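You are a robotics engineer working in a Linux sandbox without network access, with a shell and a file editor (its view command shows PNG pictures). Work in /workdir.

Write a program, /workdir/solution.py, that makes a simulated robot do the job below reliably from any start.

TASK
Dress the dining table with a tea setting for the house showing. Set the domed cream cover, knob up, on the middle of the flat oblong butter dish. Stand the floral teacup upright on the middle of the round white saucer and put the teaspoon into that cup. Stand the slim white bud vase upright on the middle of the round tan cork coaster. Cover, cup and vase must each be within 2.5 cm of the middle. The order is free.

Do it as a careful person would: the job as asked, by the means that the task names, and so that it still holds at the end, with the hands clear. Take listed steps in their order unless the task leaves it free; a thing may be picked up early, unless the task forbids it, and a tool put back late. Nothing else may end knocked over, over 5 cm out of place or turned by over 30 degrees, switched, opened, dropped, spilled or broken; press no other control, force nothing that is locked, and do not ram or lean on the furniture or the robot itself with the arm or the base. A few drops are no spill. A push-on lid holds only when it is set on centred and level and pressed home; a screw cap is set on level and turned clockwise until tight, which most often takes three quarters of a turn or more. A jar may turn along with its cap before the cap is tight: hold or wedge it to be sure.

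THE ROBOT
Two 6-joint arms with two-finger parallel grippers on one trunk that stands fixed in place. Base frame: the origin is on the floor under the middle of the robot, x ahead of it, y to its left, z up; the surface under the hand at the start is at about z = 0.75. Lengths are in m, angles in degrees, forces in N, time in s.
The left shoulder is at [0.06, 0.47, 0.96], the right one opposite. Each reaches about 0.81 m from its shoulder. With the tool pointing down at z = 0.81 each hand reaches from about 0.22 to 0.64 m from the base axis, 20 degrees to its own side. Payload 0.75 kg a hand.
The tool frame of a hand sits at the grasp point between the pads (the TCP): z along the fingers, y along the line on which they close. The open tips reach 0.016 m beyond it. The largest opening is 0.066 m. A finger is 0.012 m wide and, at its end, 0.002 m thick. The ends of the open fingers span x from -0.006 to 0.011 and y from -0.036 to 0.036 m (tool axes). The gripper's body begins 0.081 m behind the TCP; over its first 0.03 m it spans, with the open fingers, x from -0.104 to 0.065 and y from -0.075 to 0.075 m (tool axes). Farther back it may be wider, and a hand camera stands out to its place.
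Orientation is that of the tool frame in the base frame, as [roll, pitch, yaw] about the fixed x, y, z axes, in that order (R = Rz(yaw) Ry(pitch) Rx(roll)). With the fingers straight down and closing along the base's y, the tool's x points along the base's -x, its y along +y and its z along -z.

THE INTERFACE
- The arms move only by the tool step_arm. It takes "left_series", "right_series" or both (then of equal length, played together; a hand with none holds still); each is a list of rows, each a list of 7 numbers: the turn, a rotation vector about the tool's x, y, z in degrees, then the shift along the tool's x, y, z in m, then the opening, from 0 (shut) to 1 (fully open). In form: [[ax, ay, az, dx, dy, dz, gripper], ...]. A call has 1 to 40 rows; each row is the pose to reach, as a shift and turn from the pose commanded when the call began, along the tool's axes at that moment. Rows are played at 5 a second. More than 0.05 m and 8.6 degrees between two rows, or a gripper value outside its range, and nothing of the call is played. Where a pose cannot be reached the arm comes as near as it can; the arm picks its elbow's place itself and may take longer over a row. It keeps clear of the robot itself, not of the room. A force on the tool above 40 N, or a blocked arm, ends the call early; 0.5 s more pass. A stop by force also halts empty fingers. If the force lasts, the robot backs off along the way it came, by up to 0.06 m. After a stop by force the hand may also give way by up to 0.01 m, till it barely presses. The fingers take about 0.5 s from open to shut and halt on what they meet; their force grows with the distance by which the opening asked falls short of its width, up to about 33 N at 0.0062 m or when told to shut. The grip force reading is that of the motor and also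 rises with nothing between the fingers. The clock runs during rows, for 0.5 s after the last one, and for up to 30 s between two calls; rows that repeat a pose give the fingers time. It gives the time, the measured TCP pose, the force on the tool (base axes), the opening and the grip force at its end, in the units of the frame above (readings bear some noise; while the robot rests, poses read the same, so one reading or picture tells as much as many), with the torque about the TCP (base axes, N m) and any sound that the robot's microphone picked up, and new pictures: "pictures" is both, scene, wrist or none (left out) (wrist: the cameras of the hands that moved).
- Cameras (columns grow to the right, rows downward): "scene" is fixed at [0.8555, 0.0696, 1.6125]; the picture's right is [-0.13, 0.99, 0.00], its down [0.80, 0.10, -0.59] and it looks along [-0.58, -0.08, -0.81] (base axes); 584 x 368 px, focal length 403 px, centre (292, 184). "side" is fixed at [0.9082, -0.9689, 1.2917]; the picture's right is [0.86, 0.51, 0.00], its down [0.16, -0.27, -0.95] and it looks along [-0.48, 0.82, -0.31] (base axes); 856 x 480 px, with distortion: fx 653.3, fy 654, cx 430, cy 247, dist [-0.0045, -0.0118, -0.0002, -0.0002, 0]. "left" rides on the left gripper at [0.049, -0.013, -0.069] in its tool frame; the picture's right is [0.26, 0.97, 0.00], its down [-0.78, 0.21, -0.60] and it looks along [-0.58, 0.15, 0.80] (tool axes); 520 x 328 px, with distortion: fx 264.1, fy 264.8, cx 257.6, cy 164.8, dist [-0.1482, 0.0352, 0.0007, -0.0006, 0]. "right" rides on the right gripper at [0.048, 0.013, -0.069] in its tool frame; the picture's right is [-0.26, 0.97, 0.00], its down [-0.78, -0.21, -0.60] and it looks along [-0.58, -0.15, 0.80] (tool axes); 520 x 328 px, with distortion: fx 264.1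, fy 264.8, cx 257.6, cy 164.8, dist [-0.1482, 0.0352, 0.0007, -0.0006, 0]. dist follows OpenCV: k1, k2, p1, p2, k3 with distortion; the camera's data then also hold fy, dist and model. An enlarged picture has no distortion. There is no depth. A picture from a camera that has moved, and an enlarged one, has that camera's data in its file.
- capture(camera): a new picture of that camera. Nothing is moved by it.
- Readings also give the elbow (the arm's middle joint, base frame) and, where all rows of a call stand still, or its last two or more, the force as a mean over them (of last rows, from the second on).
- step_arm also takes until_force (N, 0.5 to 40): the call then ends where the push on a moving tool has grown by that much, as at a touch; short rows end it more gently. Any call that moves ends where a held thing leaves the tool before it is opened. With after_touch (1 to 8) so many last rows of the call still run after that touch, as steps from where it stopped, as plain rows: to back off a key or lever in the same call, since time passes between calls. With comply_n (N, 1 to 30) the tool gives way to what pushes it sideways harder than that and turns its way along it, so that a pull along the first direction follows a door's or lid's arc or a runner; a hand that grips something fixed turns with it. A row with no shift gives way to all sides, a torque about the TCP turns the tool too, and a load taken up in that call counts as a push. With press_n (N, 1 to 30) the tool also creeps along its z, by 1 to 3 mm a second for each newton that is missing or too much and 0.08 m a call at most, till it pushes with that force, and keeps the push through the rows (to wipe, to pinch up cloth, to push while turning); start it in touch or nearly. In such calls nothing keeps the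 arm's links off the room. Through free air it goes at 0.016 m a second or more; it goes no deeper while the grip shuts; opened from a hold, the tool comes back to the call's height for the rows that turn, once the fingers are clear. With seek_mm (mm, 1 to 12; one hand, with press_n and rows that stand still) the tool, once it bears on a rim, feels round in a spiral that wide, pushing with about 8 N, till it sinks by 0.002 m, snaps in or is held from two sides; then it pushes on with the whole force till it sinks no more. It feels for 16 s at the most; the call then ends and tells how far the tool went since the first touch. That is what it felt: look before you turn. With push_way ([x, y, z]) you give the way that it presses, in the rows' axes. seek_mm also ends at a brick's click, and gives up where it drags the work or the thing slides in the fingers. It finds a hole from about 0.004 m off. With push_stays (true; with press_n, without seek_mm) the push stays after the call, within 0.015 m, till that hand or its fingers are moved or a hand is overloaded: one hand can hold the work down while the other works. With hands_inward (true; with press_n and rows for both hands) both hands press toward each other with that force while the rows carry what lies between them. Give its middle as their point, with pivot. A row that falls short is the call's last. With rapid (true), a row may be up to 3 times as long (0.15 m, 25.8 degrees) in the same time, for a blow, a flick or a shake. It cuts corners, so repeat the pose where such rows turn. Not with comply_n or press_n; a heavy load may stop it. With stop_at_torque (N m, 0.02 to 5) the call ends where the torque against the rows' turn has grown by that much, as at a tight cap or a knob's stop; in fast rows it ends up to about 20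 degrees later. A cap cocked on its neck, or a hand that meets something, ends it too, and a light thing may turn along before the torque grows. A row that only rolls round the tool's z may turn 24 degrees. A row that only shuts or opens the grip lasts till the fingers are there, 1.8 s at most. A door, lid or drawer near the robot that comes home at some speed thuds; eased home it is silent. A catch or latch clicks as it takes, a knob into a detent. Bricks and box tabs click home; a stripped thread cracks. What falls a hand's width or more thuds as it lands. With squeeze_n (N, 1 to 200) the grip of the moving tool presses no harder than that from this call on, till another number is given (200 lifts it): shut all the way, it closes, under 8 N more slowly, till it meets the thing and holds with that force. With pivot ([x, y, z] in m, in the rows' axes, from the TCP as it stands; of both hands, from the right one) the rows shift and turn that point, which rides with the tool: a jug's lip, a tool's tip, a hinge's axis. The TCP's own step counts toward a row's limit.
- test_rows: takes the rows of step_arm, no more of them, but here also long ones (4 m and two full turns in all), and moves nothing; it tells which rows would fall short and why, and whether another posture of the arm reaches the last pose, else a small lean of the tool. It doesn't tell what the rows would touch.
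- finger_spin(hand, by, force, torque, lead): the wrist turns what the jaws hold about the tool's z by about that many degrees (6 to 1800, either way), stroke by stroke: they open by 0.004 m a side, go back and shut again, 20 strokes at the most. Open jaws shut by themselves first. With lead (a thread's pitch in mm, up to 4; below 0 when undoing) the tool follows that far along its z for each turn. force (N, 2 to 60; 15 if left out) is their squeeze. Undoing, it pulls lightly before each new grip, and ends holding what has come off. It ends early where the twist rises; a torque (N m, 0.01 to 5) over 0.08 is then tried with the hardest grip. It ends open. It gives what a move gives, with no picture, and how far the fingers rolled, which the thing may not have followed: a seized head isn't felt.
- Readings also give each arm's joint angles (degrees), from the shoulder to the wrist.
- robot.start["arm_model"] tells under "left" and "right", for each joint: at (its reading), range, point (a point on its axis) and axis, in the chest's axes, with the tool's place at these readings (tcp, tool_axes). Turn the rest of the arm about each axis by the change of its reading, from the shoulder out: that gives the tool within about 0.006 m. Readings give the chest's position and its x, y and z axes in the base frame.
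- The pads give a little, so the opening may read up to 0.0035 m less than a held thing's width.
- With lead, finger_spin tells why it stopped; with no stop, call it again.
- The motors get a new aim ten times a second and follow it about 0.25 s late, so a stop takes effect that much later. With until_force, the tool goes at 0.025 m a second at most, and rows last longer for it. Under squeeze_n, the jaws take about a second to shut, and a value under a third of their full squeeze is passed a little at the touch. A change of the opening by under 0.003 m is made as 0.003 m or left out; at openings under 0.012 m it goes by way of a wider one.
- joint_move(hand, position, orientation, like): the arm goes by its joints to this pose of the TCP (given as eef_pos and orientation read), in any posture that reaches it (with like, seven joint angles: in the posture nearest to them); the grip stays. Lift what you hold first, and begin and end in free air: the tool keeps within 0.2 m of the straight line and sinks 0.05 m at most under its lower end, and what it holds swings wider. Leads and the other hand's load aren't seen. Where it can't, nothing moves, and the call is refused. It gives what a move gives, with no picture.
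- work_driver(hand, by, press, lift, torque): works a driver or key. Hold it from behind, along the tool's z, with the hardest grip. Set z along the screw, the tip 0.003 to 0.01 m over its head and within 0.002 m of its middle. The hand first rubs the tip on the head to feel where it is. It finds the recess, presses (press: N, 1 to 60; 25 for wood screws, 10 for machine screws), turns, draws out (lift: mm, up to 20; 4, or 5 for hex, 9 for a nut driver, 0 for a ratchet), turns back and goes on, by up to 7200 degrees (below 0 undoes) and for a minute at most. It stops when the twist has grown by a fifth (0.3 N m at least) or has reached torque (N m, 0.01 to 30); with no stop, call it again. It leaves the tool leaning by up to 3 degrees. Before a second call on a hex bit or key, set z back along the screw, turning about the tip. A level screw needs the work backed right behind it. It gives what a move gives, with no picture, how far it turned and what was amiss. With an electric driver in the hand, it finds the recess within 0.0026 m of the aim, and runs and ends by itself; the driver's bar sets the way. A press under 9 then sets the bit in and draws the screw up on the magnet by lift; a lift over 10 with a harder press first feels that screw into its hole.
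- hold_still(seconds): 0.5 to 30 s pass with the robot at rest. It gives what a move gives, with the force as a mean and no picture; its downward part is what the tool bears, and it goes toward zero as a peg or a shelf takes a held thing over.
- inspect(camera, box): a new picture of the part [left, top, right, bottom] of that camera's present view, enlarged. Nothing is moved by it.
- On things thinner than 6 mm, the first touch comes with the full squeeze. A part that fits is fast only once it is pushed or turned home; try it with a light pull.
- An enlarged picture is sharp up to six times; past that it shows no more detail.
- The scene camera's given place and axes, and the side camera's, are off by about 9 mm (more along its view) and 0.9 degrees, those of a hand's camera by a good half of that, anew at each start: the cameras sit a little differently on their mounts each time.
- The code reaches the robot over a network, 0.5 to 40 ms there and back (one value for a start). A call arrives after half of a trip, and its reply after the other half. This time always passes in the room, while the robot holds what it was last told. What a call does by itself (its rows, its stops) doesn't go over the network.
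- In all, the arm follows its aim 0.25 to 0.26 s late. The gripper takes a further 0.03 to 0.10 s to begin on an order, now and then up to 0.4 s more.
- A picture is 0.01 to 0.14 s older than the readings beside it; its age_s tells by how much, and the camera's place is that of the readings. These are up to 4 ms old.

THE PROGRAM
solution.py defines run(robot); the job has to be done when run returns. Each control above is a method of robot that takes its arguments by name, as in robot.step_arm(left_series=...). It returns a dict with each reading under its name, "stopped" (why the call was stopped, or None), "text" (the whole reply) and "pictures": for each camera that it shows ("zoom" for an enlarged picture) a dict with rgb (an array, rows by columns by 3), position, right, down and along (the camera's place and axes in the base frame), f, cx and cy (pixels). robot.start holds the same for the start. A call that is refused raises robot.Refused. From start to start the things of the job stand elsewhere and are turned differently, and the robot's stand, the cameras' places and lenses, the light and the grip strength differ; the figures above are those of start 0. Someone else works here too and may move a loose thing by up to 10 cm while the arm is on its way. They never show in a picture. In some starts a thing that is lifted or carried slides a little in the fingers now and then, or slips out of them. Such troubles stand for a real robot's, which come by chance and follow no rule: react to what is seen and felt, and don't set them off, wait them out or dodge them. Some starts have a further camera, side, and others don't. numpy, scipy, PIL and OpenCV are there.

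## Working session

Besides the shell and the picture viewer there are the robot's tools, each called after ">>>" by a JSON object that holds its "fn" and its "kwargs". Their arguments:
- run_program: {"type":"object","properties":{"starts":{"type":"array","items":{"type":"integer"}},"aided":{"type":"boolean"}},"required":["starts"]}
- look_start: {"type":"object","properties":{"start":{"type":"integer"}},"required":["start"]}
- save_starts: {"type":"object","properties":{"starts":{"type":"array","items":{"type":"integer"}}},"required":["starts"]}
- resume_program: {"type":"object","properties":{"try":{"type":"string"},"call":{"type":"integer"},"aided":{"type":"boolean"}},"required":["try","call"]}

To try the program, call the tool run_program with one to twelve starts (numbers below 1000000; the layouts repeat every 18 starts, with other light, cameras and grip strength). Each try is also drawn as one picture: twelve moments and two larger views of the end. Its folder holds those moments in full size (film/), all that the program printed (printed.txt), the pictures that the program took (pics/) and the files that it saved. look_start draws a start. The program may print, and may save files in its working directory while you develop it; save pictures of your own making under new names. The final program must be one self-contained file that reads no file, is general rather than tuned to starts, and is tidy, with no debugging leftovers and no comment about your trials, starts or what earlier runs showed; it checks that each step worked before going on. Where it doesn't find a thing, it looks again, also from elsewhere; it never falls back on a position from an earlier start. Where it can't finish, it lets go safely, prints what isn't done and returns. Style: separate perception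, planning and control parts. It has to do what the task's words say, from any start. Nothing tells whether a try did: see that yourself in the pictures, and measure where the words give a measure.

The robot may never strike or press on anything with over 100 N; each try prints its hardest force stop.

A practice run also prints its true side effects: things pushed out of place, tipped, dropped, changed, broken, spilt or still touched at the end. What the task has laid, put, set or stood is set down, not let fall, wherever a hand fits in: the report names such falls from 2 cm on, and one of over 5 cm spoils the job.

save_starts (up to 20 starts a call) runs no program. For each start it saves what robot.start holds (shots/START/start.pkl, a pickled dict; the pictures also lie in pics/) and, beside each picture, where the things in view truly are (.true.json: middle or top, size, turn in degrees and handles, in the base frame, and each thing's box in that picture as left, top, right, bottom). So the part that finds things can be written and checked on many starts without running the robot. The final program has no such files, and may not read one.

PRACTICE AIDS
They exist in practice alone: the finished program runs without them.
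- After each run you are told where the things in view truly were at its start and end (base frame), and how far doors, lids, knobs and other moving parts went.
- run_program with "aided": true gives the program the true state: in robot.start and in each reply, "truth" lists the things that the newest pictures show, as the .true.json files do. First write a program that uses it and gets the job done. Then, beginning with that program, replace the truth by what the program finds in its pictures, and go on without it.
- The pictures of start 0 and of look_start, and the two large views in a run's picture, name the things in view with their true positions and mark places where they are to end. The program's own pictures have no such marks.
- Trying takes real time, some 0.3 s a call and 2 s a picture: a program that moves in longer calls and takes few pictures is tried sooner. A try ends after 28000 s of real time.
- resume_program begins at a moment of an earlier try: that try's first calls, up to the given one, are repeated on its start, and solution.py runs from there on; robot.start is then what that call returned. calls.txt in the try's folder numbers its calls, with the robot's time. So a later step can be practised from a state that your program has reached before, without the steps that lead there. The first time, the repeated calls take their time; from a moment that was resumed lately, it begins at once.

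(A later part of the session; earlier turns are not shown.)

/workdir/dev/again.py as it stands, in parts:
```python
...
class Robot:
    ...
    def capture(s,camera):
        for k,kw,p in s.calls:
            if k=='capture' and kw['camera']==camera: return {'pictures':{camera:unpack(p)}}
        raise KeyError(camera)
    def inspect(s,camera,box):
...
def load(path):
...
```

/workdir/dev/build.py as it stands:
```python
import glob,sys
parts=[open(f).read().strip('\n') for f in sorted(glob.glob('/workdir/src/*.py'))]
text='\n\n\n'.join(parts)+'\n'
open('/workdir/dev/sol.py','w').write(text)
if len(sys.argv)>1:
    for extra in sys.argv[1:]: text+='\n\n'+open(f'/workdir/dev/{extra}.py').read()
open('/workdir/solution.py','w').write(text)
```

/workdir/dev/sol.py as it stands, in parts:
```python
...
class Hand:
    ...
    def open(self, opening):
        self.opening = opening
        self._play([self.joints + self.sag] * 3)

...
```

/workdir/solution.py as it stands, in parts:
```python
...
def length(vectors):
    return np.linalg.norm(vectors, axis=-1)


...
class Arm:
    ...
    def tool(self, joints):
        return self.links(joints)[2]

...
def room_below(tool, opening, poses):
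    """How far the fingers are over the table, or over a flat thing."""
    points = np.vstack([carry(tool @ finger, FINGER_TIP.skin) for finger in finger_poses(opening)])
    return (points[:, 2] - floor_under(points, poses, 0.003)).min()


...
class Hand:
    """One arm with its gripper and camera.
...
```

View /workdir/runs/032_start204/film.png

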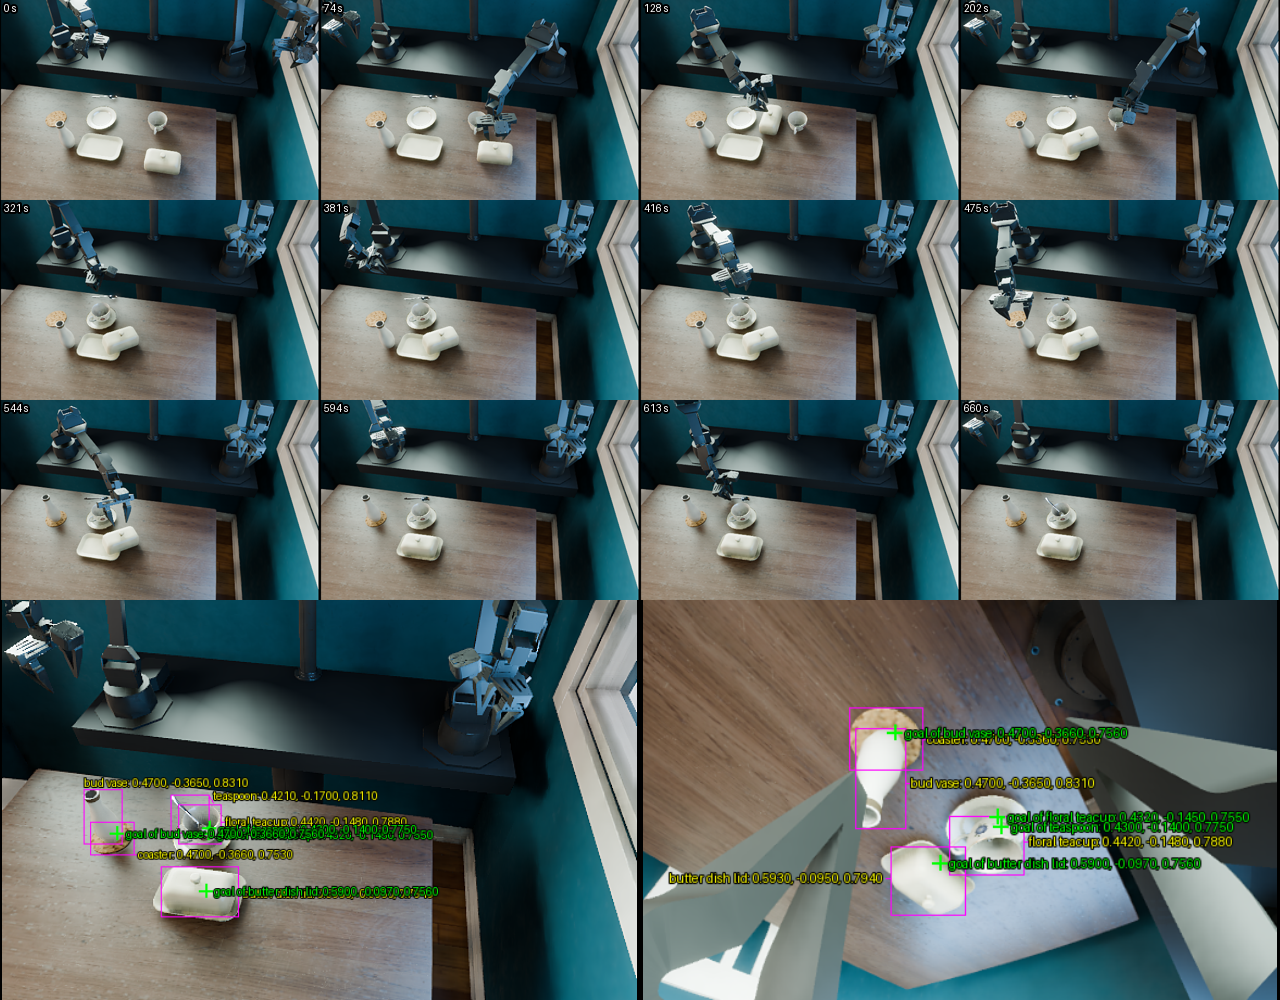

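```bash
cd /workdir && cp solution.py /tmp/solution_run032.py && ls runs/032_start204 runs/032_start204/film && ls runs/032_start204/pics | wc -l && head -5 runs/032_start204/calls.txt | cut -c1-300 && grep -n -i -E "stop|force" runs/032_start204/calls.txt | cut -c1-300 | head; cat runs/032_start204/printed.txt | cut -c1-200
```

```text
runs/032_start204:
calls.txt
film
film.png
pics
printed.txt
solution.py

runs/032_start204/film:
00_0s.png
01_74s.png
02_128s.png
03_202s.png
04_321s.png
05_381s.png
06_416s.png
07_475s.png
08_544s.png
09_594s.png
10_613s.png
11_660s.png
340
1 4.6 s step_arm
2 9.2 s step_arm
3 9.2 s capture
4 9.2 s capture
5 9.3 s capture
the table has changed on the way to the cover
the right arm did not finish a move: stopped in row 24 (right hand): the held thing left the tool; the commanded pose is now the measured one
the cover has slipped from the fingers
the right arm did not finish a move: stopped in row 7 (right hand): the held thing left the tool; the commanded pose is now the measured one
the spoon has slipped from the fingers
the right arm did not finish a move: stopped in row 7 (right hand): the force on the tool passed its limit at 40 N (the readings are from after the stop); the commanded pose is now the measured one
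the right arm did not finish a move: stopped in row 2 (right hand): the force on the tool passed its limit at 60 N (the readings are from after the stop); the commanded pose is now the measured one
done: set the cover on the butter dish
done: stand the cup on the saucer
done: put the spoon into the cup
done: stand the vase on the coaster
```

```bash
cd /workdir && awk '{printf "%s:%s:%s  ", $1,$2,substr($4,1,4)} NR%10==0{print ""}' runs/032_start204/calls.txt | sed -n 15,37p; ls runs/032_start204/pics | sed -n 150,260p | tr '\n' ' '
```

```text
141:273.1:step  142:273.2:capt  143:273.2:capt  144:278.5:step  145:278.5:insp  146:278.5:capt  147:281.4:step  148:281.4:insp  149:281.5:capt  150:284.2:step  
151:285.6:step  152:287.5:step  153:288.6:step  154:288.7:insp  155:288.7:capt  156:292.9:step  157:297.6:step  158:302.8:step  159:302.9:capt  160:302.9:capt  
161:302.9:capt  162:305.3:insp  163:305.5:insp  164:305.6:insp  165:305.7:insp  166:311.6:step  167:315.5:step  168:315.6:capt  169:315.6:capt  170:317.5:insp  
171:321.2:step  172:321.2:capt  173:321.2:capt  174:323.6:insp  175:327.0:step  176:328.4:step  177:329.7:step  178:331.1:step  179:332.4:step  180:332.4:capt  
181:332.4:capt  182:334.9:step  183:336.9:step  184:338.8:step  185:338.8:capt  186:338.9:capt  187:342.8:step  188:344.7:step  189:345.9:step  190:349.4:step  
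191:353.1:step  192:358.6:step  193:358.6:capt  194:358.7:capt  195:358.7:capt  196:360.0:capt  197:366.8:insp  198:373.2:step  199:381.0:step  200:381.0:capt  
201:381.0:capt  202:385.2:step  203:385.2:capt  204:385.3:capt  205:388.9:step  206:390.2:step  207:391.6:step  208:392.9:step  209:392.9:capt  210:392.9:capt  
211:395.2:step  212:396.7:step  213:398.6:step  214:402.9:step  215:410.9:step  216:416.2:step  217:416.2:capt  218:416.3:capt  219:416.3:capt  220:423.6:step  
221:427.3:step  222:427.3:capt  223:427.4:capt  224:431.1:insp  225:435.1:step  226:436.4:step  227:436.4:capt  228:436.4:capt  229:440.0:step  230:441.3:step  
231:441.3:capt  232:441.3:capt  233:443.3:step  234:445.3:step  235:446.0:step  236:447.1:step  237:451.3:step  238:455.0:step  239:460.4:step  240:460.4:capt  
241:460.5:capt  242:460.5:capt  243:468.0:step  244:472.9:step  245:472.9:capt  246:473.0:capt  247:475.1:step  248:475.1:capt  249:475.1:capt  250:478.6:step  
251:479.9:step  252:481.4:step  253:482.9:step  254:484.3:step  255:484.3:capt  256:484.3:capt  257:486.3:step  258:487.6:step  259:489.0:step  260:490.5:step  
261:492.4:step  262:495.0:step  263:495.0:capt  264:495.0:capt  265:500.9:step  266:500.9:insp  267:500.9:capt  268:503.6:step  269:504.9:step  270:505.0:insp  
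271:505.0:capt  272:507.5:step  273:508.8:step  274:510.8:step  275:511.9:step  276:511.9:insp  277:512.0:capt  278:514.9:step  279:518.7:step  280:524.0:step  
281:524.0:capt  282:524.1:capt  283:524.1:capt  284:533.4:step  285:539.6:step  286:539.6:capt  287:539.6:capt  288:542.7:step  289:544.1:step  290:544.1:capt  
291:544.1:capt  292:547.6:step  293:548.9:step  294:550.3:step  295:551.7:step  296:553.1:step  297:553.1:capt  298:553.1:capt  299:555.2:step  300:556.5:step  
301:558.5:step  302:561.0:step  303:562.9:step  304:563.0:capt  305:563.0:capt  306:569.1:step  307:569.1:insp  308:569.2:capt  309:571.3:step  310:572.7:step  
311:572.7:insp  312:572.7:capt  313:575.1:step  314:576.5:step  315:577.8:step  316:579.5:step  317:580.7:step  318:580.7:insp  319:580.8:capt  320:584.8:step  
321:590.8:step  322:593.7:step  323:593.7:capt  324:593.8:capt  325:593.8:capt  326:599.3:step  327:602.5:step  328:602.5:capt  329:602.5:capt  330:606.6:step  
331:606.6:capt  332:606.7:capt  333:610.1:step  334:611.4:step  335:612.9:step  336:612.9:capt  337:612.9:capt  338:618.4:insp  339:620.1:step  340:622.0:step  
341:623.9:step  342:625.9:step  343:625.9:capt  344:626.0:capt  345:632.5:step  346:632.5:insp  347:632.6:capt  348:636.9:step  349:637.0:insp  350:637.0:capt  
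351:639.8:step  352:641.1:step  353:642.9:step  354:644.0:step  355:644.0:insp  356:644.1:capt  357:647.6:step  358:652.4:step  359:652.4:capt  360:652.4:capt  
361:652.5:capt  362:660.4:insp  176_zoom.png 177_right.json 177_right.png 181_scene.json 181_scene.png 182_left.json 182_left.png 183_right.json 183_right.png 184_zoom.json 184_zoom.png 185_zoom.json 185_zoom.png 186_zoom.json 186_zoom.png 187_zoom.json 187_zoom.png 190_scene.json 190_scene.png 191_right.json 191_right.png 192_zoom.json 192_zoom.png 194_scene.json 194_scene.png 195_right.json 195_right.png 196_zoom.json 196_zoom.png 202_scene.json 202_scene.png 203_right.json 203_right.png 207_scene.json 207_scene.png 208_right.json 208_right.png 216_scene.json 216_scene.png 217_left.json 217_left.png 218_right.json 218_right.png 219_side.json 219_side.png 220_zoom.json 220_zoom.png 224_scene.json 224_scene.png 225_right.json 225_right.png 227_scene.json 227_scene.png 228_right.json 228_right.png 233_scene.json 233_scene.png 234_right.json 234_right.png 242_scene.json 242_scene.png 243_left.json 243_left.png 244_right.json 244_right.png 247_scene.json 247_scene.png 248_right.json 248_right.png 249_zoom.json 249_zoom.png 252_scene.json 252_scene.png 253_right.json 253_right.png 256_scene.json 256_scene.png 257_right.json 257_right.png 265_scene.json 265_scene.png 266_left.json 266_left.png 267_right.json 267_right.png 270_scene.json 270_scene.png 271_right.json 271_right.png 273_scene.json 273_scene.png 274_right.json 274_right.png 280_scene.json 280_scene.png 281_right.json 281_right.png 288_scene.json 288_scene.png 289_right.json 289_right.png 291_zoom.json 291_zoom.png 292_right.json 292_right.png 295_zoom.json 295_zoom.png 296_right.json 296_right.png 301_zoom.json 301_zoom.png 
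```

```bash
cd /workdir && python3 - <<'EOF'
import cv2, json, numpy as np
d='runs/032_start204/pics/'
ims=[cv2.imread(d+n+'.png') for n in ('208_right','234_right','257_right','253_right')]
cv2.imwrite('/tmp/v204.png',np.vstack([np.hstack(ims[:2]),np.hstack(ims[2:])]))
for n in ('208_right','234_right','257_right'):
    j=json.load(open(d+n+'.json')); print(n,{k:j[k] for k in j if k in('position','along','right')})
EOF
ls runs/032_start204/pics | grep right.png | tail -8
```

```text
208_right {'position': [0.2801, -0.2491, 0.8516], 'right': [-0.9829, 0.1824, -0.0262], 'along': [0.1345, 0.6124, -0.7791]}
234_right {'position': [0.3235, -0.2443, 0.8497], 'right': [0.9905, -0.0902, -0.1037], 'along': [-0.1161, -0.1465, -0.9823]}
257_right {'position': [0.3014, -0.2831, 0.8387], 'right': [-0.991, 0.1271, -0.0407], 'along': [0.1113, 0.6197, -0.7769]}
356_right.png
359_right.png
364_right.png
371_right.png
374_right.png
377_right.png
383_right.png
388_right.png
```

View /tmp/v204.png

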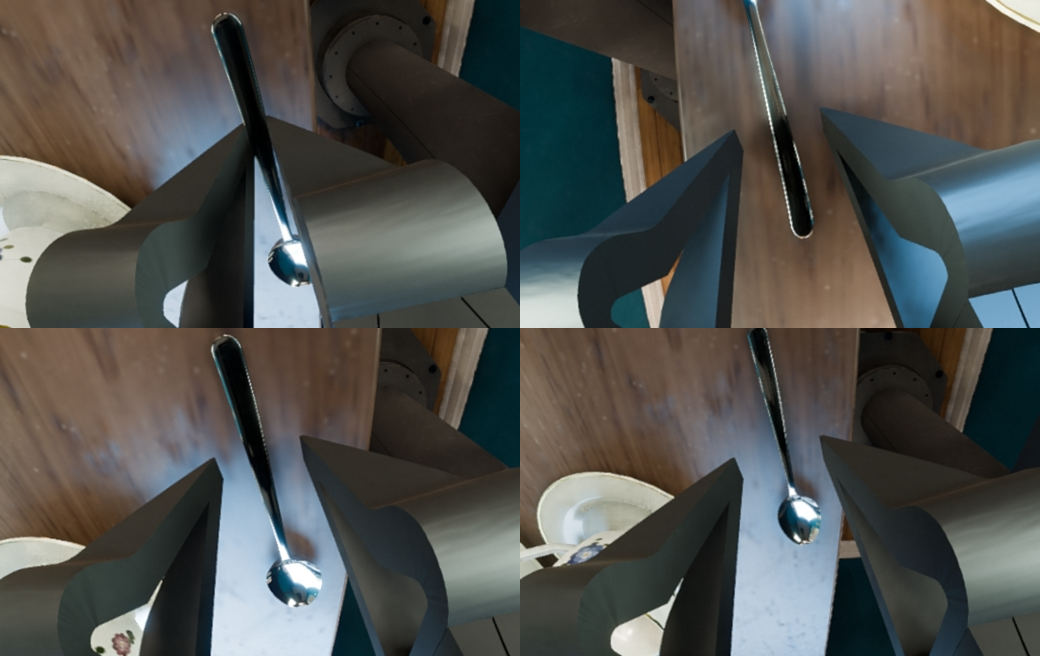

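```bash
cd /workdir && export OMP_NUM_THREADS=1 && cat > dev/x_force.py <<'EOF'
# ---------------------------------------------------------------- force log (dev only)
_read0=Hand._read
def _rd(self,reply):
    _read0(self,reply); self._f=np.array(reply[self.side+'_ft_force'],float)
Hand._read=_rd
_playf=Hand._play
def _plf(self,aims,**o):
    try: _playf(self,aims,**o)
    finally:
        tips=room_below(self.pose,self.width,{})*1e3
        if tips<16 or length(self._f)>18:
            _p('FORCE',self.side,_S.get('phase'),'f',self._f,f'tips {tips:.1f} cmd-meas z {(self.arm.tool(aims[-1])[2,3]-self.arm.tool(self.joints)[2,3])*1e3:.1f} sag z {(self.arm.tool(self.joints+self.sag)[2,3]-self.arm.tool(self.joints)[2,3])*1e3:.1f} w {self.width*1e3:.1f} rows {len(aims)} q',np.degrees(self.joints).round())
Hand._play=_plf
def _phase(f,name):
    def g(*a,**k):
        old=_S.get('phase'); _S['phase']=(old+'/' if old else '')+name
        try: return f(*a,**k)
        finally: _S['phase']=old
    return g
touch_down=_phase(touch_down,'touch'); set_down=_phase(set_down,'set'); Hand.reach=_phase(Hand.reach,'reach'); Hand.shut=_phase(Hand.shut,'shut'); Hand.open=_phase(Hand.open,'open')
EOF
python3 dev/build.py x_debug x_force && python3 -c "import ast;ast.parse(open('solution.py').read())"
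```

```text
(no output)
```

>>> {"fn": "run_program", "kwargs": {"starts": [204,211,200,207], "aided": true}}

```text
start 204: the program ran to its end; ended at 517 s after 295 calls; force stops 0; side effects: none; picture: runs/033_start204/film.png
truly, at the start (base frame, m): butter dish lid middle [0.619, 0.186, 0.787], turned 90.0 degrees; butter dish top [0.59, -0.097, 0.756], turned 90.0 degrees; floral teacup middle [0.45, 0.132, 0.783], turned 0.0 degrees; saucer top [0.432, -0.145, 0.755], turned -170.0 degrees; teaspoon middle [0.291, -0.179, 0.757], turned 96.0 degrees; bud vase middle [0.594, -0.241, 0.825], turned -5.0 degrees; coaster top [0.47, -0.366, 0.756], turned -157.0 degrees; gold-rimmed saucer middle [0.432, -0.145, 0.759], turned -170.0 degrees; coaster middle [0.47, -0.366, 0.753], turned -157.0 degrees; butter dish middle [0.59, -0.097, 0.758], turned 90.0 degrees
truly, at the end (base frame, m): butter dish lid middle [0.593, -0.097, 0.794], turned 90.0 degrees; butter dish top [0.59, -0.097, 0.756], turned 90.0 degrees; floral teacup middle [0.432, -0.153, 0.788], turned -104.0 degrees; saucer top [0.432, -0.145, 0.755], turned -170.0 degrees; teaspoon middle [0.429, -0.171, 0.811], turned 77.0 degrees; bud vase middle [0.468, -0.367, 0.831], turned -12.0 degrees; coaster top [0.47, -0.366, 0.756], turned -157.0 degrees; coaster middle [0.47, -0.366, 0.753], turned -157.0 degrees
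the table has changed on the way to the cover
the left arm did not finish a move: stopped in row 9 (left hand): the held thing left the tool; the commanded pose is now the measured one
the cover has slipped from the fingers
done: set the cover on the butter dish
done: stand the cup on the saucer
done: put the spoon into the cup
done: stand the vase on the coaster
end: cover 3 cup 7 spoon 18 vase 2
looks 57 cpu 132

start 211: the program ran to its end; ended at 326 s after 178 calls; force stops 0; side effects: none; picture: runs/033_start211/film.png
truly, at the start (base frame, m): butter dish lid middle [0.642, 0.286, 0.787], turned 90.0 degrees; butter dish top [0.59, -0.041, 0.756], turned 90.0 degrees; floral teacup middle [0.349, 0.145, 0.783], turned 0.0 degrees; saucer top [0.434, 0.002, 0.755], turned 85.0 degrees; teaspoon middle [0.326, -0.213, 0.757], turned 71.0 degrees; bud vase middle [0.549, -0.316, 0.825], turned -99.0 degrees; coaster top [0.439, -0.277, 0.756], turned 177.0 degrees; gold-rimmed saucer middle [0.434, 0.002, 0.759], turned 85.0 degrees; butter dish middle [0.59, -0.041, 0.758], turned 90.0 degrees; coaster middle [0.439, -0.277, 0.753], turned 177.0 degrees
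truly, at the end (base frame, m): butter dish lid middle [0.594, -0.042, 0.794], turned 89.0 degrees; butter dish top [0.59, -0.041, 0.756], turned 90.0 degrees; floral teacup middle [0.443, 0.001, 0.788], turned -4.0 degrees; saucer top [0.434, 0.002, 0.755], turned 85.0 degrees; teaspoon middle [0.421, 0.031, 0.811], turned -64.0 degrees; bud vase middle [0.437, -0.278, 0.831], turned -101.0 degrees; coaster top [0.439, -0.277, 0.756], turned 177.0 degrees; coaster middle [0.439, -0.277, 0.753], turned 177.0 degrees
the table has changed on the way to the spoon
done: set the cover on the butter dish
done: stand the cup on the saucer
done: put the spoon into the cup
done: stand the vase on the coaster
end: cover 4 cup 5 spoon 37 vase 2
looks 36 cpu 105

start 200: the program ran to its end; ended at 355 s after 207 calls; force stops 0; side effects: none; picture: runs/033_start200/film.png
truly, at the start (base frame, m): butter dish lid middle [0.566, 0.16, 0.787], turned 90.0 degrees; butter dish top [0.56, -0.138, 0.756], turned 14.0 degrees; floral teacup middle [0.402, 0.188, 0.783], turned 0.0 degrees; saucer top [0.35, 0.001, 0.755], turned -18.0 degrees; teaspoon middle [0.336, -0.228, 0.757], turned -85.0 degrees; bud vase middle [0.551, -0.29, 0.825], turned -82.0 degrees; coaster top [0.418, -0.385, 0.756], turned 77.0 degrees; coaster middle [0.418, -0.385, 0.753], turned 77.0 degrees; butter dish middle [0.56, -0.138, 0.758], turned 14.0 degrees; gold-rimmed saucer middle [0.35, 0.001, 0.759], turned -18.0 degrees
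truly, at the end (base frame, m): butter dish lid middle [0.561, -0.135, 0.794], turned 14.0 degrees; butter dish top [0.56, -0.138, 0.756], turned 14.0 degrees; floral teacup middle [0.359, 0.004, 0.788], turned 3.0 degrees; saucer top [0.35, 0.001, 0.755], turned -18.0 degrees; teaspoon middle [0.342, 0.033, 0.811], turned -85.0 degrees; bud vase middle [0.419, -0.384, 0.831], turned -82.0 degrees; coaster top [0.418, -0.385, 0.756], turned 77.0 degrees; coaster middle [0.418, -0.385, 0.753], turned 77.0 degrees
the table has changed on the way to the cover
done: set the cover on the butter dish
done: stand the cup on the saucer
done: put the spoon into the cup
done: stand the vase on the coaster
end: cover 3 cup 6 spoon 34 vase 1
looks 44 cpu 108

start 207: the program ran to its end; ended at 374 s after 201 calls; force stops 1, the hardest at 40 N; side effects: none; picture: runs/033_start207/film.png
truly, at the start (base frame, m): butter dish lid middle [0.705, 0.13, 0.787], turned 90.0 degrees; butter dish top [0.59, -0.042, 0.756], turned 90.0 degrees; floral teacup middle [0.428, 0.163, 0.783], turned 0.0 degrees; saucer top [0.44, -0.012, 0.755], turned 0.0 degrees; teaspoon middle [0.321, -0.168, 0.757], turned 109.0 degrees; bud vase middle [0.587, -0.192, 0.825], turned 31.0 degrees; coaster top [0.444, -0.235, 0.756], turned 34.0 degrees; gold-rimmed saucer middle [0.44, -0.012, 0.759], turned 0.0 degrees; coaster middle [0.444, -0.235, 0.753], turned 34.0 degrees; butter dish middle [0.59, -0.042, 0.758], turned 90.0 degrees
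truly, at the end (base frame, m): butter dish lid middle [0.592, -0.044, 0.794], turned 90.0 degrees; butter dish top [0.59, -0.042, 0.756], turned 90.0 degrees; floral teacup middle [0.449, -0.013, 0.788], turned 1.0 degrees; saucer top [0.439, -0.013, 0.755], turned 0.0 degrees; teaspoon middle [0.416, 0.01, 0.81], turned -51.0 degrees; bud vase middle [0.442, -0.236, 0.831], turned 28.0 degrees; coaster top [0.444, -0.235, 0.756], turned 34.0 degrees; coaster middle [0.444, -0.235, 0.753], turned 34.0 degrees
the right arm did not finish a move: stopped in row 8 (right hand): the force on the tool passed its limit at 40 N (the readings are from after the stop); the commanded pose is now the measured one
done: set the cover on the butter dish
done: stand the cup on the saucer
done: put the spoon into the cup
done: stand the vase on the coaster
end: cover 3 cup 4 spoon 40 vase 2
looks 43 cpu 109
```

```bash
cd /workdir && for s in 207 204 211 200; do echo == $s; grep -E "FORCE|STOPPED|shut width" runs/033_start$s/log.txt | cut -c1-200; done; grep -B14 -A3 STOPPED runs/033_start207/log.txt | cut -c1-220
```

```text
== 207
[12 51s] FORCE left reach f [17.2 -7.1 -2. ] tips 95.9 cmd-meas z 21.6 sag z 11.6 w 52.1 rows 4 q [-23.  25.  43. -37.  29.  51.]
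[13 52s] FORCE left reach f [22.3 -8.7 -3.4] tips 96.8 cmd-meas z 27.1 sag z 18.1 w 52.1 rows 4 q [-22.  25.  43. -36.  30.  51.]
[15 55s] FORCE left reach f [17.3 -5.7 -4.8] tips 104.4 cmd-meas z 27.7 sag z 26.3 w 52.1 rows 4 q [-22.  25.  43. -36.  30.  51.]
[23 65s] shut width 22.4 z 822.3 tips 55.9 sag [-0.1  1.5 -0.3 -0.6  0.2 -0.3] cpu 0.0
[24 67s] FORCE left reach f [ 27.  -10.3  -7.7] tips 64.8 cmd-meas z 37.1 sag z 21.1 w 22.4 rows 7 q [-23.  16.  32. -31.  32.  45.]
[25 68s] FORCE left reach f [23.  -8.6 -5.1] tips 78.9 cmd-meas z 33.6 sag z 31.6 w 22.4 rows 6 q [-23.  18.  32. -31.  31.  45.]
[32 80s] FORCE left reach f [ 14.9 -13.   -4.7] tips 77.7 cmd-meas z 33.8 sag z 34.7 w 22.4 rows 4 q [-44.  16.  29.  -3.  28.   8.]
[35 82s] FORCE left set/reach f [-15.6  14.1  -3.8] tips 68.0 cmd-meas z 32.0 sag z 34.1 w 22.4 rows 6 q [-44.  15.  29.  -2.  28.   6.]
[36 84s] FORCE left set/reach f [ 18.  -16.8  -4.1] tips 63.8 cmd-meas z 34.8 sag z 32.7 w 22.4 rows 4 q [-44.  15.  29.  -1.  27.   5.]
[38 87s] FORCE left set/reach f [-13.4  13.5  -3.7] tips 65.2 cmd-meas z 33.3 sag z 32.6 w 22.4 rows 4 q [-44.  15.  29.  -1.  28.   6.]
[59 122s] shut width 3.8 z 809.2 tips 43.1 sag [ 0.   0.9 -0.5 -1.   0.1  0.4] cpu 0.0
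[91 178s] FORCE right reach f [-3.7 -3.4 -0.7] tips 6.7 cmd-meas z -0.0 sag z 0.2 w 31.9 rows 11 q [ 37.  55. 106.  22.  35.  93.]
[94 180s] FORCE right touch/reach f [-3.9 -2.1 -0.8] tips 4.2 cmd-meas z 0.2 sag z 0.1 w 31.9 rows 4 q [ 37.  54. 106.  23.  35.  93.]
[95 182s] FORCE right touch f [-4.1 -1.6  1.2] tips -1.2 cmd-meas z -2.3 sag z 0.2 w 31.9 rows 7 q [ 37.  53. 106.  24.  33.  92.]
[96 184s] FORCE right shut f [1.4 0.4 1.1] tips -0.6 cmd-meas z -0.3 sag z 0.1 w 6.8 rows 7 q [ 37.  53. 106.  24.  33.  92.]
[96 184s] shut width 6.8 z 765.5 tips -0.6 sag [-0.1  0.1  0.  -0.5 -0.2  0.3] cpu 0.0
[100 194s] FORCE right None f [12.6 13.7  4.6] tips 164.6 cmd-meas z 5.7 sag z 2.8 w 6.8 rows 31 q [ 48.  35.  35.  -7.  94. 126.]
[103 200s] FORCE right reach f [-14.1 -15.8  12. ] tips 99.5 cmd-meas z -27.7 sag z 4.8 w 6.8 rows 19 q [ 49.  12.   5.  -7. 114. 124.]
[104 202s] STOPPED stopped in row 8 (right hand): the force on the tool passed its limit at 40 N (the readings are from after the stop); the commanded pose is now the measured one | time: 202.3 left_e
[105 204s] shut width 6.8 z 852.3 tips 84.2 sag [0.  0.8 0.  0.  0.  0. ] cpu 0.0
[121 243s] FORCE right set f [-13.  -13.2  -1.7] tips 74.6 cmd-meas z 2.8 sag z 7.5 w 6.8 rows 6 q [ 47.  29.  43.  30.  73. -97.]
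[125 248s] FORCE right None f [17.2 15.7  3.5] tips 184.0 cmd-meas z 9.4 sag z 7.3 w 31.9 rows 12 q [ 43.  36.  36.  29.  87. -94.]
[143 284s] shut width 3.8 z 820.2 tips 54.0 sag [-0.   0.6 -0.3  0.2 -0.1 -0.1] cpu 0.0
[178 338s] shut width 28.1 z 881.9 tips 114.4 sag [ 0.1  0.7 -0.1 -0.5 -0.4  0.3] cpu 0.0
[179 340s] FORCE right reach f [17.1  8.2  0.4] tips 148.7 cmd-meas z 14.6 sag z 8.8 w 28.1 rows 10 q [27. 37. 44.  3. 68.  7.]
== 204
[27 79s] FORCE left reach f [ 14.7 -11.3   3.8] tips 53.8 cmd-meas z 12.0 sag z 10.9 w 51.8 rows 4 q [-37.  28.  49.   8.  38. -13.]
[30 81s] FORCE left reach f [-18.1  14.7   1.5] tips 57.3 cmd-meas z 9.4 sag z 11.7 w 52.0 rows 4 q [-37.  28.  48.   7.  39. -13.]
[33 86s] shut width 22.1 z 823.4 tips 55.6 sag [-0.2  0.6 -0.1 -0.9 -0.3  0.2] cpu 0.0
[34 88s] FORCE left reach f [ 22.1 -15.6  -6.2] tips 56.9 cmd-meas z 32.5 sag z 8.7 w 21.3 rows 7 q [-37.  28.  47.   7.  41. -13.]
[39 97s] STOPPED stopped in row 9 (left hand): the held thing left the tool; the commanded pose is now the measured one | time: 96.9 left_eef_pos: [0.5657, 0.0451, 0.8671] left_orientation: [179.2, 32
[40 99s] shut width 0.0 z 863.1 tips 95.3 sag [0.  0.8 0.  0.  0.  0. ] cpu 0.0
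[44 114s] FORCE left None f [-18.8  16.2  -8.8] tips 233.1 cmd-meas z -2.8 sag z -2.8 w 65.9 rows 24 q [-41.  40.  32.   1.  92.  -2.]
[59 142s] FORCE left reach f [-19.4  17.2   1.5] tips 62.6 cmd-meas z -7.3 sag z -5.5 w 52.0 rows 4 q [-42.  28.  48.  17.  39. -41.]
[67 151s] shut width 21.9 z 831.2 tips 62.6 sag [-0.3 -0.5 -0.  -0.9  0.3  0.9] cpu 0.0
[105 213s] shut width 3.5 z 809.1 tips 43.0 sag [ 0.2 -0.1 -0.3  0.1  0.3  0.3] cpu 0.0
[116 226s] FORCE left set f [ 19.5 -12.8   2.1] tips 42.7 cmd-meas z 3.1 sag z 3.7 w 3.4 rows 7 q [-37.  30.  51.  -8.  70.  17.]
[117 228s] FORCE left set/open f [ 15.9 -11.   -0.6] tips 38.9 cmd-meas z 5.2 sag z 3.7 w 36.3 rows 3 q [-37.  30.  52.  -8.  69.  17.]
[132 256s] FORCE right reach f [11.1 22.5 -1.6] tips 89.3 cmd-meas z 16.3 sag z 13.9 w 36.0 rows 4 q [ 60.  29.  43.  -1.  43. -15.]
[135 259s] FORCE right reach f [-12.5 -22.9   0.5] tips 54.0 cmd-meas z 0.3 sag z 15.8 w 36.0 rows 11 q [ 60.  23.  38.  -2.  40. -14.]
[137 262s] FORCE right reach f [ -9.5 -15.8  -1.1] tips 35.9 cmd-meas z 7.1 sag z 4.1 w 36.0 rows 4 q [ 60.  21.  39.  -2.  40. -14.]
[138 264s] FORCE right reach f [11.7 20.3 -2.2] tips 32.1 cmd-meas z 12.9 sag z 6.1 w 36.0 rows 4 q [ 60.  21.  40.  -1.  39. -15.]
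[139 265s] FORCE right reach f [10.5 18.3 -2.1] tips 37.5 cmd-meas z 11.7 sag z 10.5 w 36.0 rows 5 q [ 60.  22.  39.  -2.  40. -15.]
[143 269s] FORCE right reach f [ 9.7 15.8 -2.2] tips 35.6 cmd-meas z 14.6 sag z 11.4 w 36.0 rows 4 q [ 60.  22.  41.  -3.  38. -13.]
[147 275s] shut width 3.2 z 809.9 tips 42.1 sag [ 0.1  0.9  0.7  0.4 -0.3 -0.1] cpu 0.0
[175 321s] FORCE right reach f [-6.4 -6.3 -0.7] tips 7.4 cmd-meas z -2.3 sag z -1.3 w 32.0 rows 11 q [ 45.  59. 116.  17.  25. -64.]
[176 322s] FORCE right reach f [-3.9 -2.6 -0.6] tips 5.7 cmd-meas z -1.3 sag z -2.0 w 32.0 rows 4 q [ 45.  59. 116.  17.  25. -64.]
[179 326s] FORCE right touch f [-1.3 -3.   9.8] tips 0.6 cmd-meas z -5.8 sag z -1.5 w 32.3 rows 8 q [ 45.  58. 116.  18.  23. -65.]
[180 327s] FORCE right shut f [-0.3  2.2 -0.1] tips 1.0 cmd-meas z -1.8 sag z -1.5 w 6.6 rows 7 q [ 45.  58. 116.  19.  24. -66.]
[180 327s] shut width 6.6 z 768.1 tips 1.0 sag [ 0.  -0.1  0.3  0.2 -0.3 -0.1] cpu 0.0
[184 336s] FORCE right None f [-14.6 -13.5  -3.3] tips 155.1 cmd-meas z 0.4 sag z 1.0 w 6.6 rows 23 q [ 45.  35.  44. -16. 108. -29.]
[189 343s] FORCE right reach f [14.3 14.5 -2.1] tips 87.5 cmd-meas z 7.2 sag z 4.6 w 6.6 rows 4 q [ 44.  30.  48. -14. 100. -27.]
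[191 346s] FORCE right reach f [14.6 13.9 -0.9] tips 91.4 cmd-meas z 6.5 sag z 7.9 w 6.6 rows 4 q [ 44.  30.  47. -14. 100. -27.]
[206 377s] FORCE right None f [-16.3  -7.2  -5.3] tips 186.9 cmd-meas z 0.0 sag z 2.1 w 65.6 rows 22 q [25. 46. 52. -3. 67. 12.]
[213 385s] FORCE right reach f [-19.4  -9.7  -1.8] tips 115.9 cmd-meas z -1.6 sag z 0.2 w 65.6 rows 4 q [24. 40. 55. -3. 57. 12.]
[219 391s] shut width 28.2 z 880.8 tips 113.3 sag [ 0.1  0.3  0.4 -0.7 -0.4  0.2] cpu 0.0
[245 439s] FORCE right None f [ -6.4 -19.2  -5.6] tips 184.8 cmd-meas z 2.5 sag z 2.6 w 51.8 rows 30 q [ 69.  35.  38. -31.  83.  86.]
[250 445s] FORCE right reach f [ 9.3 20.7 -1.3] tips 105.7 cmd-meas z 10.0 sag z 7.6 w 51.8 rows 4 q [ 64.  31.  45. -31.  70.  87.]
[260 457s] FORCE right reach f [ -9.5 -18.6   0.6] tips 57.1 cmd-meas z -0.2 sag z 2.0 w 51.8 rows 4 q [ 62.  26.  45. -32.  64.  89.]
[262 459s] FORCE right reach f [ 8.1 20.6  5.4] tips 54.8 cmd-meas z -0.1 sag z -0.1 w 51.8 rows 4 q [ 62.  26.  46. -32.  64.  89.]
[265 464s] shut width 21.8 z 823.4 tips 55.5 sag [ 0.1  0.4  0.9 -0.1 -0.5  0.3] cpu 0.0
[273 480s] FORCE right reach f [-16.5  -8.8  -5.4] tips 72.7 cmd-meas z 14.5 sag z 10.9 w 21.6 rows 5 q [ 30.  23.  35.  24.  57. -53.]
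[276 484s] FORCE right reach f [22.8 12.8 -3.9] tips 72.0 cmd-meas z 19.3 sag z 15.1 w 21.6 rows 4 q [ 29.  23.  36.  24.  57. -54.]
[282 491s] FORCE right set/reach f [20.7 11.7 -3.4] tips 64.3 cmd-meas z 16.7 sag z 15.9 w 21.4 rows 4 q [ 30.  23.  36.  24.  56. -54.]
[283 492s] FORCE right set/reach f [17.2  9.5 -2.3] tips 67.7 cmd-meas z 13.7 sag z 16.5 w 21.4 rows 4 q [ 29.  23.  36.  24.  56. -54.]
[284 494s] FORCE right set/reach f [-15.8  -8.9  -4.5] tips 66.2 cmd-meas z 13.5 sag z 14.7 w 21.4 rows 4 q [ 29.  23.  36.  24.  56. -54.]
== 211
[24 70s] shut width 22.4 z 822.6 tips 57.2 sag [ 0.1  0.6 -0.1  0.5 -0.5  0.1] cpu 0.0
[39 94s] FORCE left set/reach f [ 22.5 -15.4  -8.8] tips 63.7 cmd-meas z 22.3 sag z 18.6 w 22.4 rows 4 q [-38.  15.  33. -47.  27.  56.]
[63 134s] shut width 2.4 z 809.4 tips 43.4 sag [-0.  -0.1  0.3 -0.3 -0.   0.2] cpu 0.0
[67 144s] FORCE left None f [-11.6  17.9  -2.5] tips 75.0 cmd-meas z 1.3 sag z 2.3 w 2.4 rows 26 q [-55.  33.  49.   3.  68.  49.]
[77 154s] FORCE left set/reach f [ 12.6 -16.8  -2.6] tips 53.3 cmd-meas z 8.7 sag z 6.2 w 2.4 rows 4 q [-55.  32.  51.   3.  65.  51.]
[108 211s] FORCE right reach f [ 1.8  0.9 -1.3] tips 7.2 cmd-meas z 0.5 sag z 1.4 w 32.0 rows 11 q [ 44.  55. 107.  11.  30. -37.]
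[109 212s] FORCE right reach f [1.4 0.9 0.5] tips 7.0 cmd-meas z 0.2 sag z 0.8 w 32.0 rows 4 q [ 44.  55. 107.  12.  29. -37.]
[112 214s] FORCE right touch/reach f [ 4.7  3.4 -0.6] tips 4.1 cmd-meas z 0.7 sag z 0.4 w 32.0 rows 4 q [ 45.  54. 107.  11.  29. -35.]
[113 216s] FORCE right touch f [ 0.5 -0.5  8.1] tips 0.1 cmd-meas z -3.0 sag z 0.6 w 32.0 rows 7 q [ 45.  54. 107.  11.  28. -36.]
[114 218s] FORCE right shut f [ 4.7  2.5 -0.7] tips 0.2 cmd-meas z 0.5 sag z 0.6 w 6.8 rows 7 q [ 44.  54. 107.  12.  28. -36.]
[114 218s] shut width 6.8 z 767.4 tips 0.2 sag [ 0.   0.1  0.  -0.7 -0.1  0.8] cpu 0.0
[146 281s] FORCE right reach f [19.3  5.1  3.6] tips 168.1 cmd-meas z 10.9 sag z 9.0 w 65.6 rows 4 q [17. 44. 51.  2. 83. -3.]
[156 292s] shut width 28.0 z 880.9 tips 114.9 sag [ 0.   0.9  0.1 -0.9 -0.1  0.4] cpu 0.0
== 200
[12 48s] FORCE left reach f [-15.8   9.1  -2.4] tips 104.6 cmd-meas z 9.2 sag z 5.8 w 52.1 rows 10 q [-26.  43.  67. -21.  44.  46.]
[33 82s] shut width 22.0 z 822.9 tips 55.0 sag [-0.   0.4  0.1 -1.6  0.   1.1] cpu 0.0
[60 128s] FORCE right reach f [-15.5 -14.1  -2.2] tips 108.6 cmd-meas z 3.6 sag z 4.0 w 52.1 rows 10 q [ 45.  32.  44.  12.  47. -17.]
[67 135s] FORCE right reach f [-14.5 -15.2  -1.1] tips 54.7 cmd-meas z 4.7 sag z 4.4 w 52.1 rows 4 q [ 45.  25.  41.  13.  43. -18.]
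[68 137s] shut width 22.4 z 822.5 tips 54.7 sag [ 0.1  0.5  0.4  0.2 -0.6  0. ] cpu 0.0
[70 141s] FORCE right reach f [17.9 17.4 -4.1] tips 76.0 cmd-meas z 22.6 sag z 18.9 w 22.4 rows 7 q [ 45.  26.  40.  12.  46. -17.]
[108 198s] shut width 2.3 z 809.2 tips 43.3 sag [-0.1  1.3 -0.1 -1.1  0.1  0.4] cpu 0.0
[142 250s] FORCE right reach f [ 6.4  7.2 -0.3] tips 6.4 cmd-meas z 1.8 sag z 1.7 w 31.9 rows 11 q [ 50.  47.  93.  -6.  51. -36.]
[145 252s] FORCE right touch/reach f [ 3.6  4.9 -4.3] tips 2.8 cmd-meas z 3.4 sag z 1.7 w 31.9 rows 7 q [ 49.  48.  95.  -6.  49. -38.]
[146 254s] FORCE right touch/reach f [ 4.1  5.2 -2.6] tips 3.6 cmd-meas z 3.6 sag z 2.8 w 31.9 rows 4 q [ 49.  48.  95.  -6.  49. -38.]
[147 256s] FORCE right touch f [-1.4 -1.4 -0.3] tips -1.2 cmd-meas z 0.9 sag z 3.3 w 31.9 rows 7 q [ 49.  48.  96.  -6.  47. -38.]
[148 258s] FORCE right shut f [5.3 6.1 0.3] tips -1.2 cmd-meas z 3.3 sag z 3.3 w 6.8 rows 7 q [ 49.  48.  96.  -6.  47. -38.]
[148 258s] shut width 6.8 z 764.9 tips -1.2 sag [ 0.   0.7  0.3  0.4 -0.4 -0.2] cpu 0.0
[174 307s] FORCE right reach f [-16.9  -5.6  -5. ] tips 168.2 cmd-meas z 2.3 sag z 0.5 w 65.7 rows 4 q [19. 43. 50.  3. 82.  9.]
[180 315s] FORCE right reach f [16.8  6.7  1.1] tips 116.2 cmd-meas z 9.0 sag z 10.3 w 65.7 rows 5 q [19. 41. 56.  3. 73.  9.]
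[184 318s] FORCE right reach f [17.7  5.7  0.3] tips 117.1 cmd-meas z 8.8 sag z 11.1 w 65.7 rows 4 q [19. 41. 56.  3. 73.  9.]
[187 323s] shut width 28.1 z 881.9 tips 115.9 sag [ 0.1  1.   0.3 -0.3 -0.4  0. ] cpu 0.0
[96 184s] FORCE right shut f [1.4 0.4 1.1] tips -0.6 cmd-meas z -0.3 sag z 0.1 w 6.8 rows 7 q [ 37.  53. 106.  24.  33.  92.]
[96 184s] shut width 6.8 z 765.5 tips -0.6 sag [-0.1  0.1  0.  -0.5 -0.2  0.3] cpu 0.0
[96 184s] pick_up ok cpu 2.5
[97 186s] MOVED spoon [0.323, -0.167, 0.757] -> [0.322, -0.167, 0.775] yaw 109.0 109.0 tilt 1
[97 186s] reach miss [ 0.3  0.3  2.2  0.1 -0.3  0.2] cpu 0.0
[99 186s] LOOK 21 dis:86/- sau:96/- vas:91/- coa:95/97 cov:86/- cup:75/- spo:58/97
[99 186s]     right corr [-1.  -0.9 -0.9 -0.   0.2 -0.3] w 6.8 grip [  1.7 -21.6  -4.6] [-4.7 -2.4 22.1] tilt 21.7
[99 186s]     err [ 1.4 -0.9 -0. ] spo[ -5.1  -0.5 -23.5]t1
[99 186s] safest_path heights -1 1 2 2 2 2 2 4 5 6 8 9 9 9 9 9 cpu 0.6
[100 194s] FORCE right None f [12.6 13.7  4.6] tips 164.6 cmd-meas z 5.7 sag z 2.8 w 6.8 rows 31 q [ 48.  35.  35.  -7.  94. 126.]
[102 194s] LOOK 22 dis:94/- sau:89/- vas:96/95 coa:98/69 cov:92/94 cup:93/- spo:46/95
[102 194s]     right corr [ 2.4 -1.2 -2.4 -0.3 -0.2  0.1] w 6.8 grip [-7.3  4.7 -0.2] [-0.1  1.4 -3.4] tilt 42.8
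[102 194s]     err [ 1.7 -1.  -0. ] spo[  0.7  -8.3 -18.9]t24
[103 200s] FORCE right reach f [-14.1 -15.8  12. ] tips 99.5 cmd-meas z -27.7 sag z 4.8 w 6.8 rows 19 q [ 49.  12.   5.  -7. 114. 124.]
[104 202s] STOPPED stopped in row 8 (right hand): the force on the tool passed its limit at 40 N (the readings are from after the stop); the commanded pose is now the measured one | time: 202.3 left_eef_pos: [0.2971, 0.4
[104 202s] GAPS [[0.7, -0.1, 0.1], [-1.0, -1.8, -2.4], [0.3, 0.3, 2.2], [-2.0, 1.2, 2.8], [16.6, 19.4, 1.9]] q [ 48.9  11.6   6.9  -7.6 113.6 123.4] sag [0.  0.8 0.  0.  0.  0. ]
[104 202s] SETBACK in reach the right arm did not finish a move: stopped in row 8 (right hand): the force on the tool passed its limit at 40 N (the readings are from after the stop); the commanded pose is now the measure
[104 202s] SETBACK in bring the right arm did not finish a move: stopped in row 8 (right hand): the force on the tool passed its limit at 40 N (the readings are from after the stop); the commanded pose is now the measure
```

View /workdir/runs/033_start207/look21.jpg

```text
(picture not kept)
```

```bash
cd /workdir && cat dev/again.py && cat > solution.py <<'EOF'
import numpy as np
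def run(robot):
    s=robot.start
    for k in s:
        if k.startswith('right') or k in('time','stopped'): print(k,s[k])
    r=robot.hold_still(seconds=0.5); print(r['right_ft_force'],r['right_eef_pos'])
    for c in ('right','side','scene'): r=robot.capture(camera=c)
    print([ (o['name'],o.get('centre'),o.get('tilt')) for o in r.get('truth',[]) if 'spoon' in o['name']])
    robot.inspect(camera='scene',box=[130,110,250,200])
EOF
```

```text
"""Replay a recorded look or survey with the present code."""
from util import *
import sol,glob,re,os
np.set_printoptions(suppress=True,precision=1,linewidth=220)
MID={'cover':(0,0,.0372),'cup':(.0143,0,.033),'vase':(0,0,.075),'spoon':(0,0,.0068),'dish':(0,0,.0075),'saucer':(0,0,.0078),'coaster':(0,0,.003)}
def unpack(p): return {**p,'rgb':cv2.imdecode(p['png'],1)}
class Robot:
    def __init__(s,d,start): s.calls,s.start,s.made=d['calls'],start,0
    def capture(s,camera):
        for k,kw,p in s.calls:
            if k=='capture' and kw['camera']==camera: return {'pictures':{camera:unpack(p)}}
        raise KeyError(camera)
    def inspect(s,camera,box):
        box=np.array(box,float); zs=[(abs(np.array(kw['box'])-box).max(),p) for k,kw,p in s.calls if k=='inspect']
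        best=min(zs,key=lambda z:z[0],default=None)
        if best and best[0]<0.25*(box[3]-box[1]): return {'pictures':{'zoom':unpack(best[1])}}
        s.made+=1
        try: p=s.capture(camera)['pictures'][camera]
        except KeyError: return {'pictures':{'zoom':unpack(best[1])}}
        k=p['rgb'].shape[0]/(box[3]-box[1]); l,t,r,b=box.astype(int)
        return {'pictures':{'zoom':{**p,'rgb':cv2.resize(p['rgb'][t:b,l:r],None,fx=k,fy=k,interpolation=cv2.INTER_CUBIC),'f':p['f']*k,'cx':(p['cx']-l)*k,'cy':(p['cy']-t)*k}}}
def load(path):
    d=pickle.load(open(path,'rb')); st=pickle.loads(d['state']); r=Robot(d,st.pop('start'))
    hands={}
    for side,v in st.pop('hands').items():
        h=hands[side]=Hand.__new__(Hand); h.__dict__.update(v); h.robot,h.arm=r,Arm(r.start,side)
    r.start['pictures']={k:{**p,'rgb':np.zeros(p['rgb'],np.uint8)} for k,p in st.pop('lenses').items()}
    sc=Scene(r,hands)
    for k,(pose,prior,doubt) in st.pop('fixed').items(): sc.fixed[k]=Belief(prior,doubt); sc.fixed[k].pose=pose
    o,b=st.pop('overview'),st.pop('before_spoon'); sc.__dict__.update(st)
    if b is not None: sc.before_spoon=cv2.imdecode(b,1).astype(np.float32)
    if o:
        sc.overview=View(unpack(o[0]),Belief(o[1])); sc.overview.camera='scene'
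        if o[2]: sc.overview.change=sc.overview.contrast_with(sc.before_spoon)
    if not any(kw['camera']=='side' for _,kw,_ in d['calls']): sc.fixed.pop('side',None)
    commit=sc.commit
    def c(views,poses): sc.views,sc.fitted=views,poses; commit(views,poses)
    sc.commit=c
    args=[hands[d['args'][0]]]+d['args'][1:] if d['args'] else []
    return sc,d,args
def again(path):
    sc,d,args=load(path); sc.result=getattr(sc,d['kind'])(*args); return sc,d,args
def errors(poses,truth):
    e={k:(carry(poses[k],MID[k])-truth[k]['centre'])*1e3 for k in poses if k in truth}
    g=np.median(list(e.values()),0)*[1,1,0]
    return {k:x-g for k,x in e.items()}
def report(sc,d):
    s=' '.join(f"{n[:3]}:"+'/'.join(('%d'%(e*100) if s>0.15 else '-') for s,e in [evidence(v,n,sc.fitted) for v in sc.views]) for n in sc.fitted)
    return s+' | '+' '.join(f"{k[:3]}{x} t{tilt_of(sc.fitted[k]):.0f}/{d['truth'][k].get('tilt',0)}" for k,x in errors(sc.fitted,d['truth']).items() if length(x)>3)
if __name__=='__main__':
    for p in sys.argv[1:]:
        t=time.process_time(); sc,d,args=again(p); print(p,d['kind'],d['args'][:2],'was',d['result'],'now',sc.result,report(sc,d),f'{time.process_time()-t:.1f}s')
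    montage([draw(v,sc.fitted) for v in sc.views],2,'/tmp/again.png')
```

>>> {"fn": "resume_program", "kwargs": {"try": "032_start204", "call": 234, "aided": true}}

```text
start 204: the program ran to its end; ended at 446 s after 5 calls; force stops 1, the hardest at 40 N; side effects: none; picture: runs/034_start204/film.png
truly, at the start (base frame, m): butter dish lid middle [0.619, 0.186, 0.787], turned 90.0 degrees; butter dish top [0.59, -0.097, 0.756], turned 90.0 degrees; floral teacup middle [0.45, 0.132, 0.783], turned 0.0 degrees; saucer top [0.432, -0.145, 0.755], turned -170.0 degrees; teaspoon middle [0.291, -0.179, 0.757], turned 96.0 degrees; bud vase middle [0.594, -0.241, 0.825], turned -5.0 degrees; coaster top [0.47, -0.366, 0.756], turned -157.0 degrees; gold-rimmed saucer middle [0.432, -0.145, 0.759], turned -170.0 degrees; coaster middle [0.47, -0.366, 0.753], turned -157.0 degrees; butter dish middle [0.59, -0.097, 0.758], turned 90.0 degrees
truly, at the end (base frame, m): butter dish lid middle [0.553, -0.008, 0.801], turned -51.0 degrees; butter dish top [0.59, -0.097, 0.756], turned 90.0 degrees; floral teacup middle [0.442, -0.148, 0.788], turned -33.0 degrees; saucer top [0.432, -0.145, 0.755], turned -170.0 degrees; teaspoon middle [0.31, -0.214, 0.757], turned 99.0 degrees; bud vase middle [0.594, -0.241, 0.825], turned -5.0 degrees; coaster top [0.47, -0.366, 0.756], turned -157.0 degrees; gold-rimmed saucer middle [0.432, -0.145, 0.759], turned -170.0 degrees; coaster middle [0.47, -0.366, 0.753], turned -157.0 degrees; butter dish middle [0.59, -0.097, 0.758], turned 90.0 degrees
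stopped None
time 445.3
right_eef_pos [0.3121, -0.2325, 0.7669]
right_orientation [-176.9, 1.8, -82.5]
right_ft_force [-7.8, -6.7, 17.3]
right_ft_torque [-0.05, 0.09, 0.08]
right_gripper_width 0.0326
right_grip_force 2.2
right_joint angles [43.5, 22.0, 0.0, 124.3, -0.8, 30.1, -53.4]
right_elbow [0.1809, -0.3549, 1.2161]
right joints allow a turn about the tool's z of [230.0, -120.0]
[-7.0, -5.3, 17.2] [0.3121, -0.2325, 0.7669]
[('teaspoon', [0.31, -0.214, 0.757], 0)]
```

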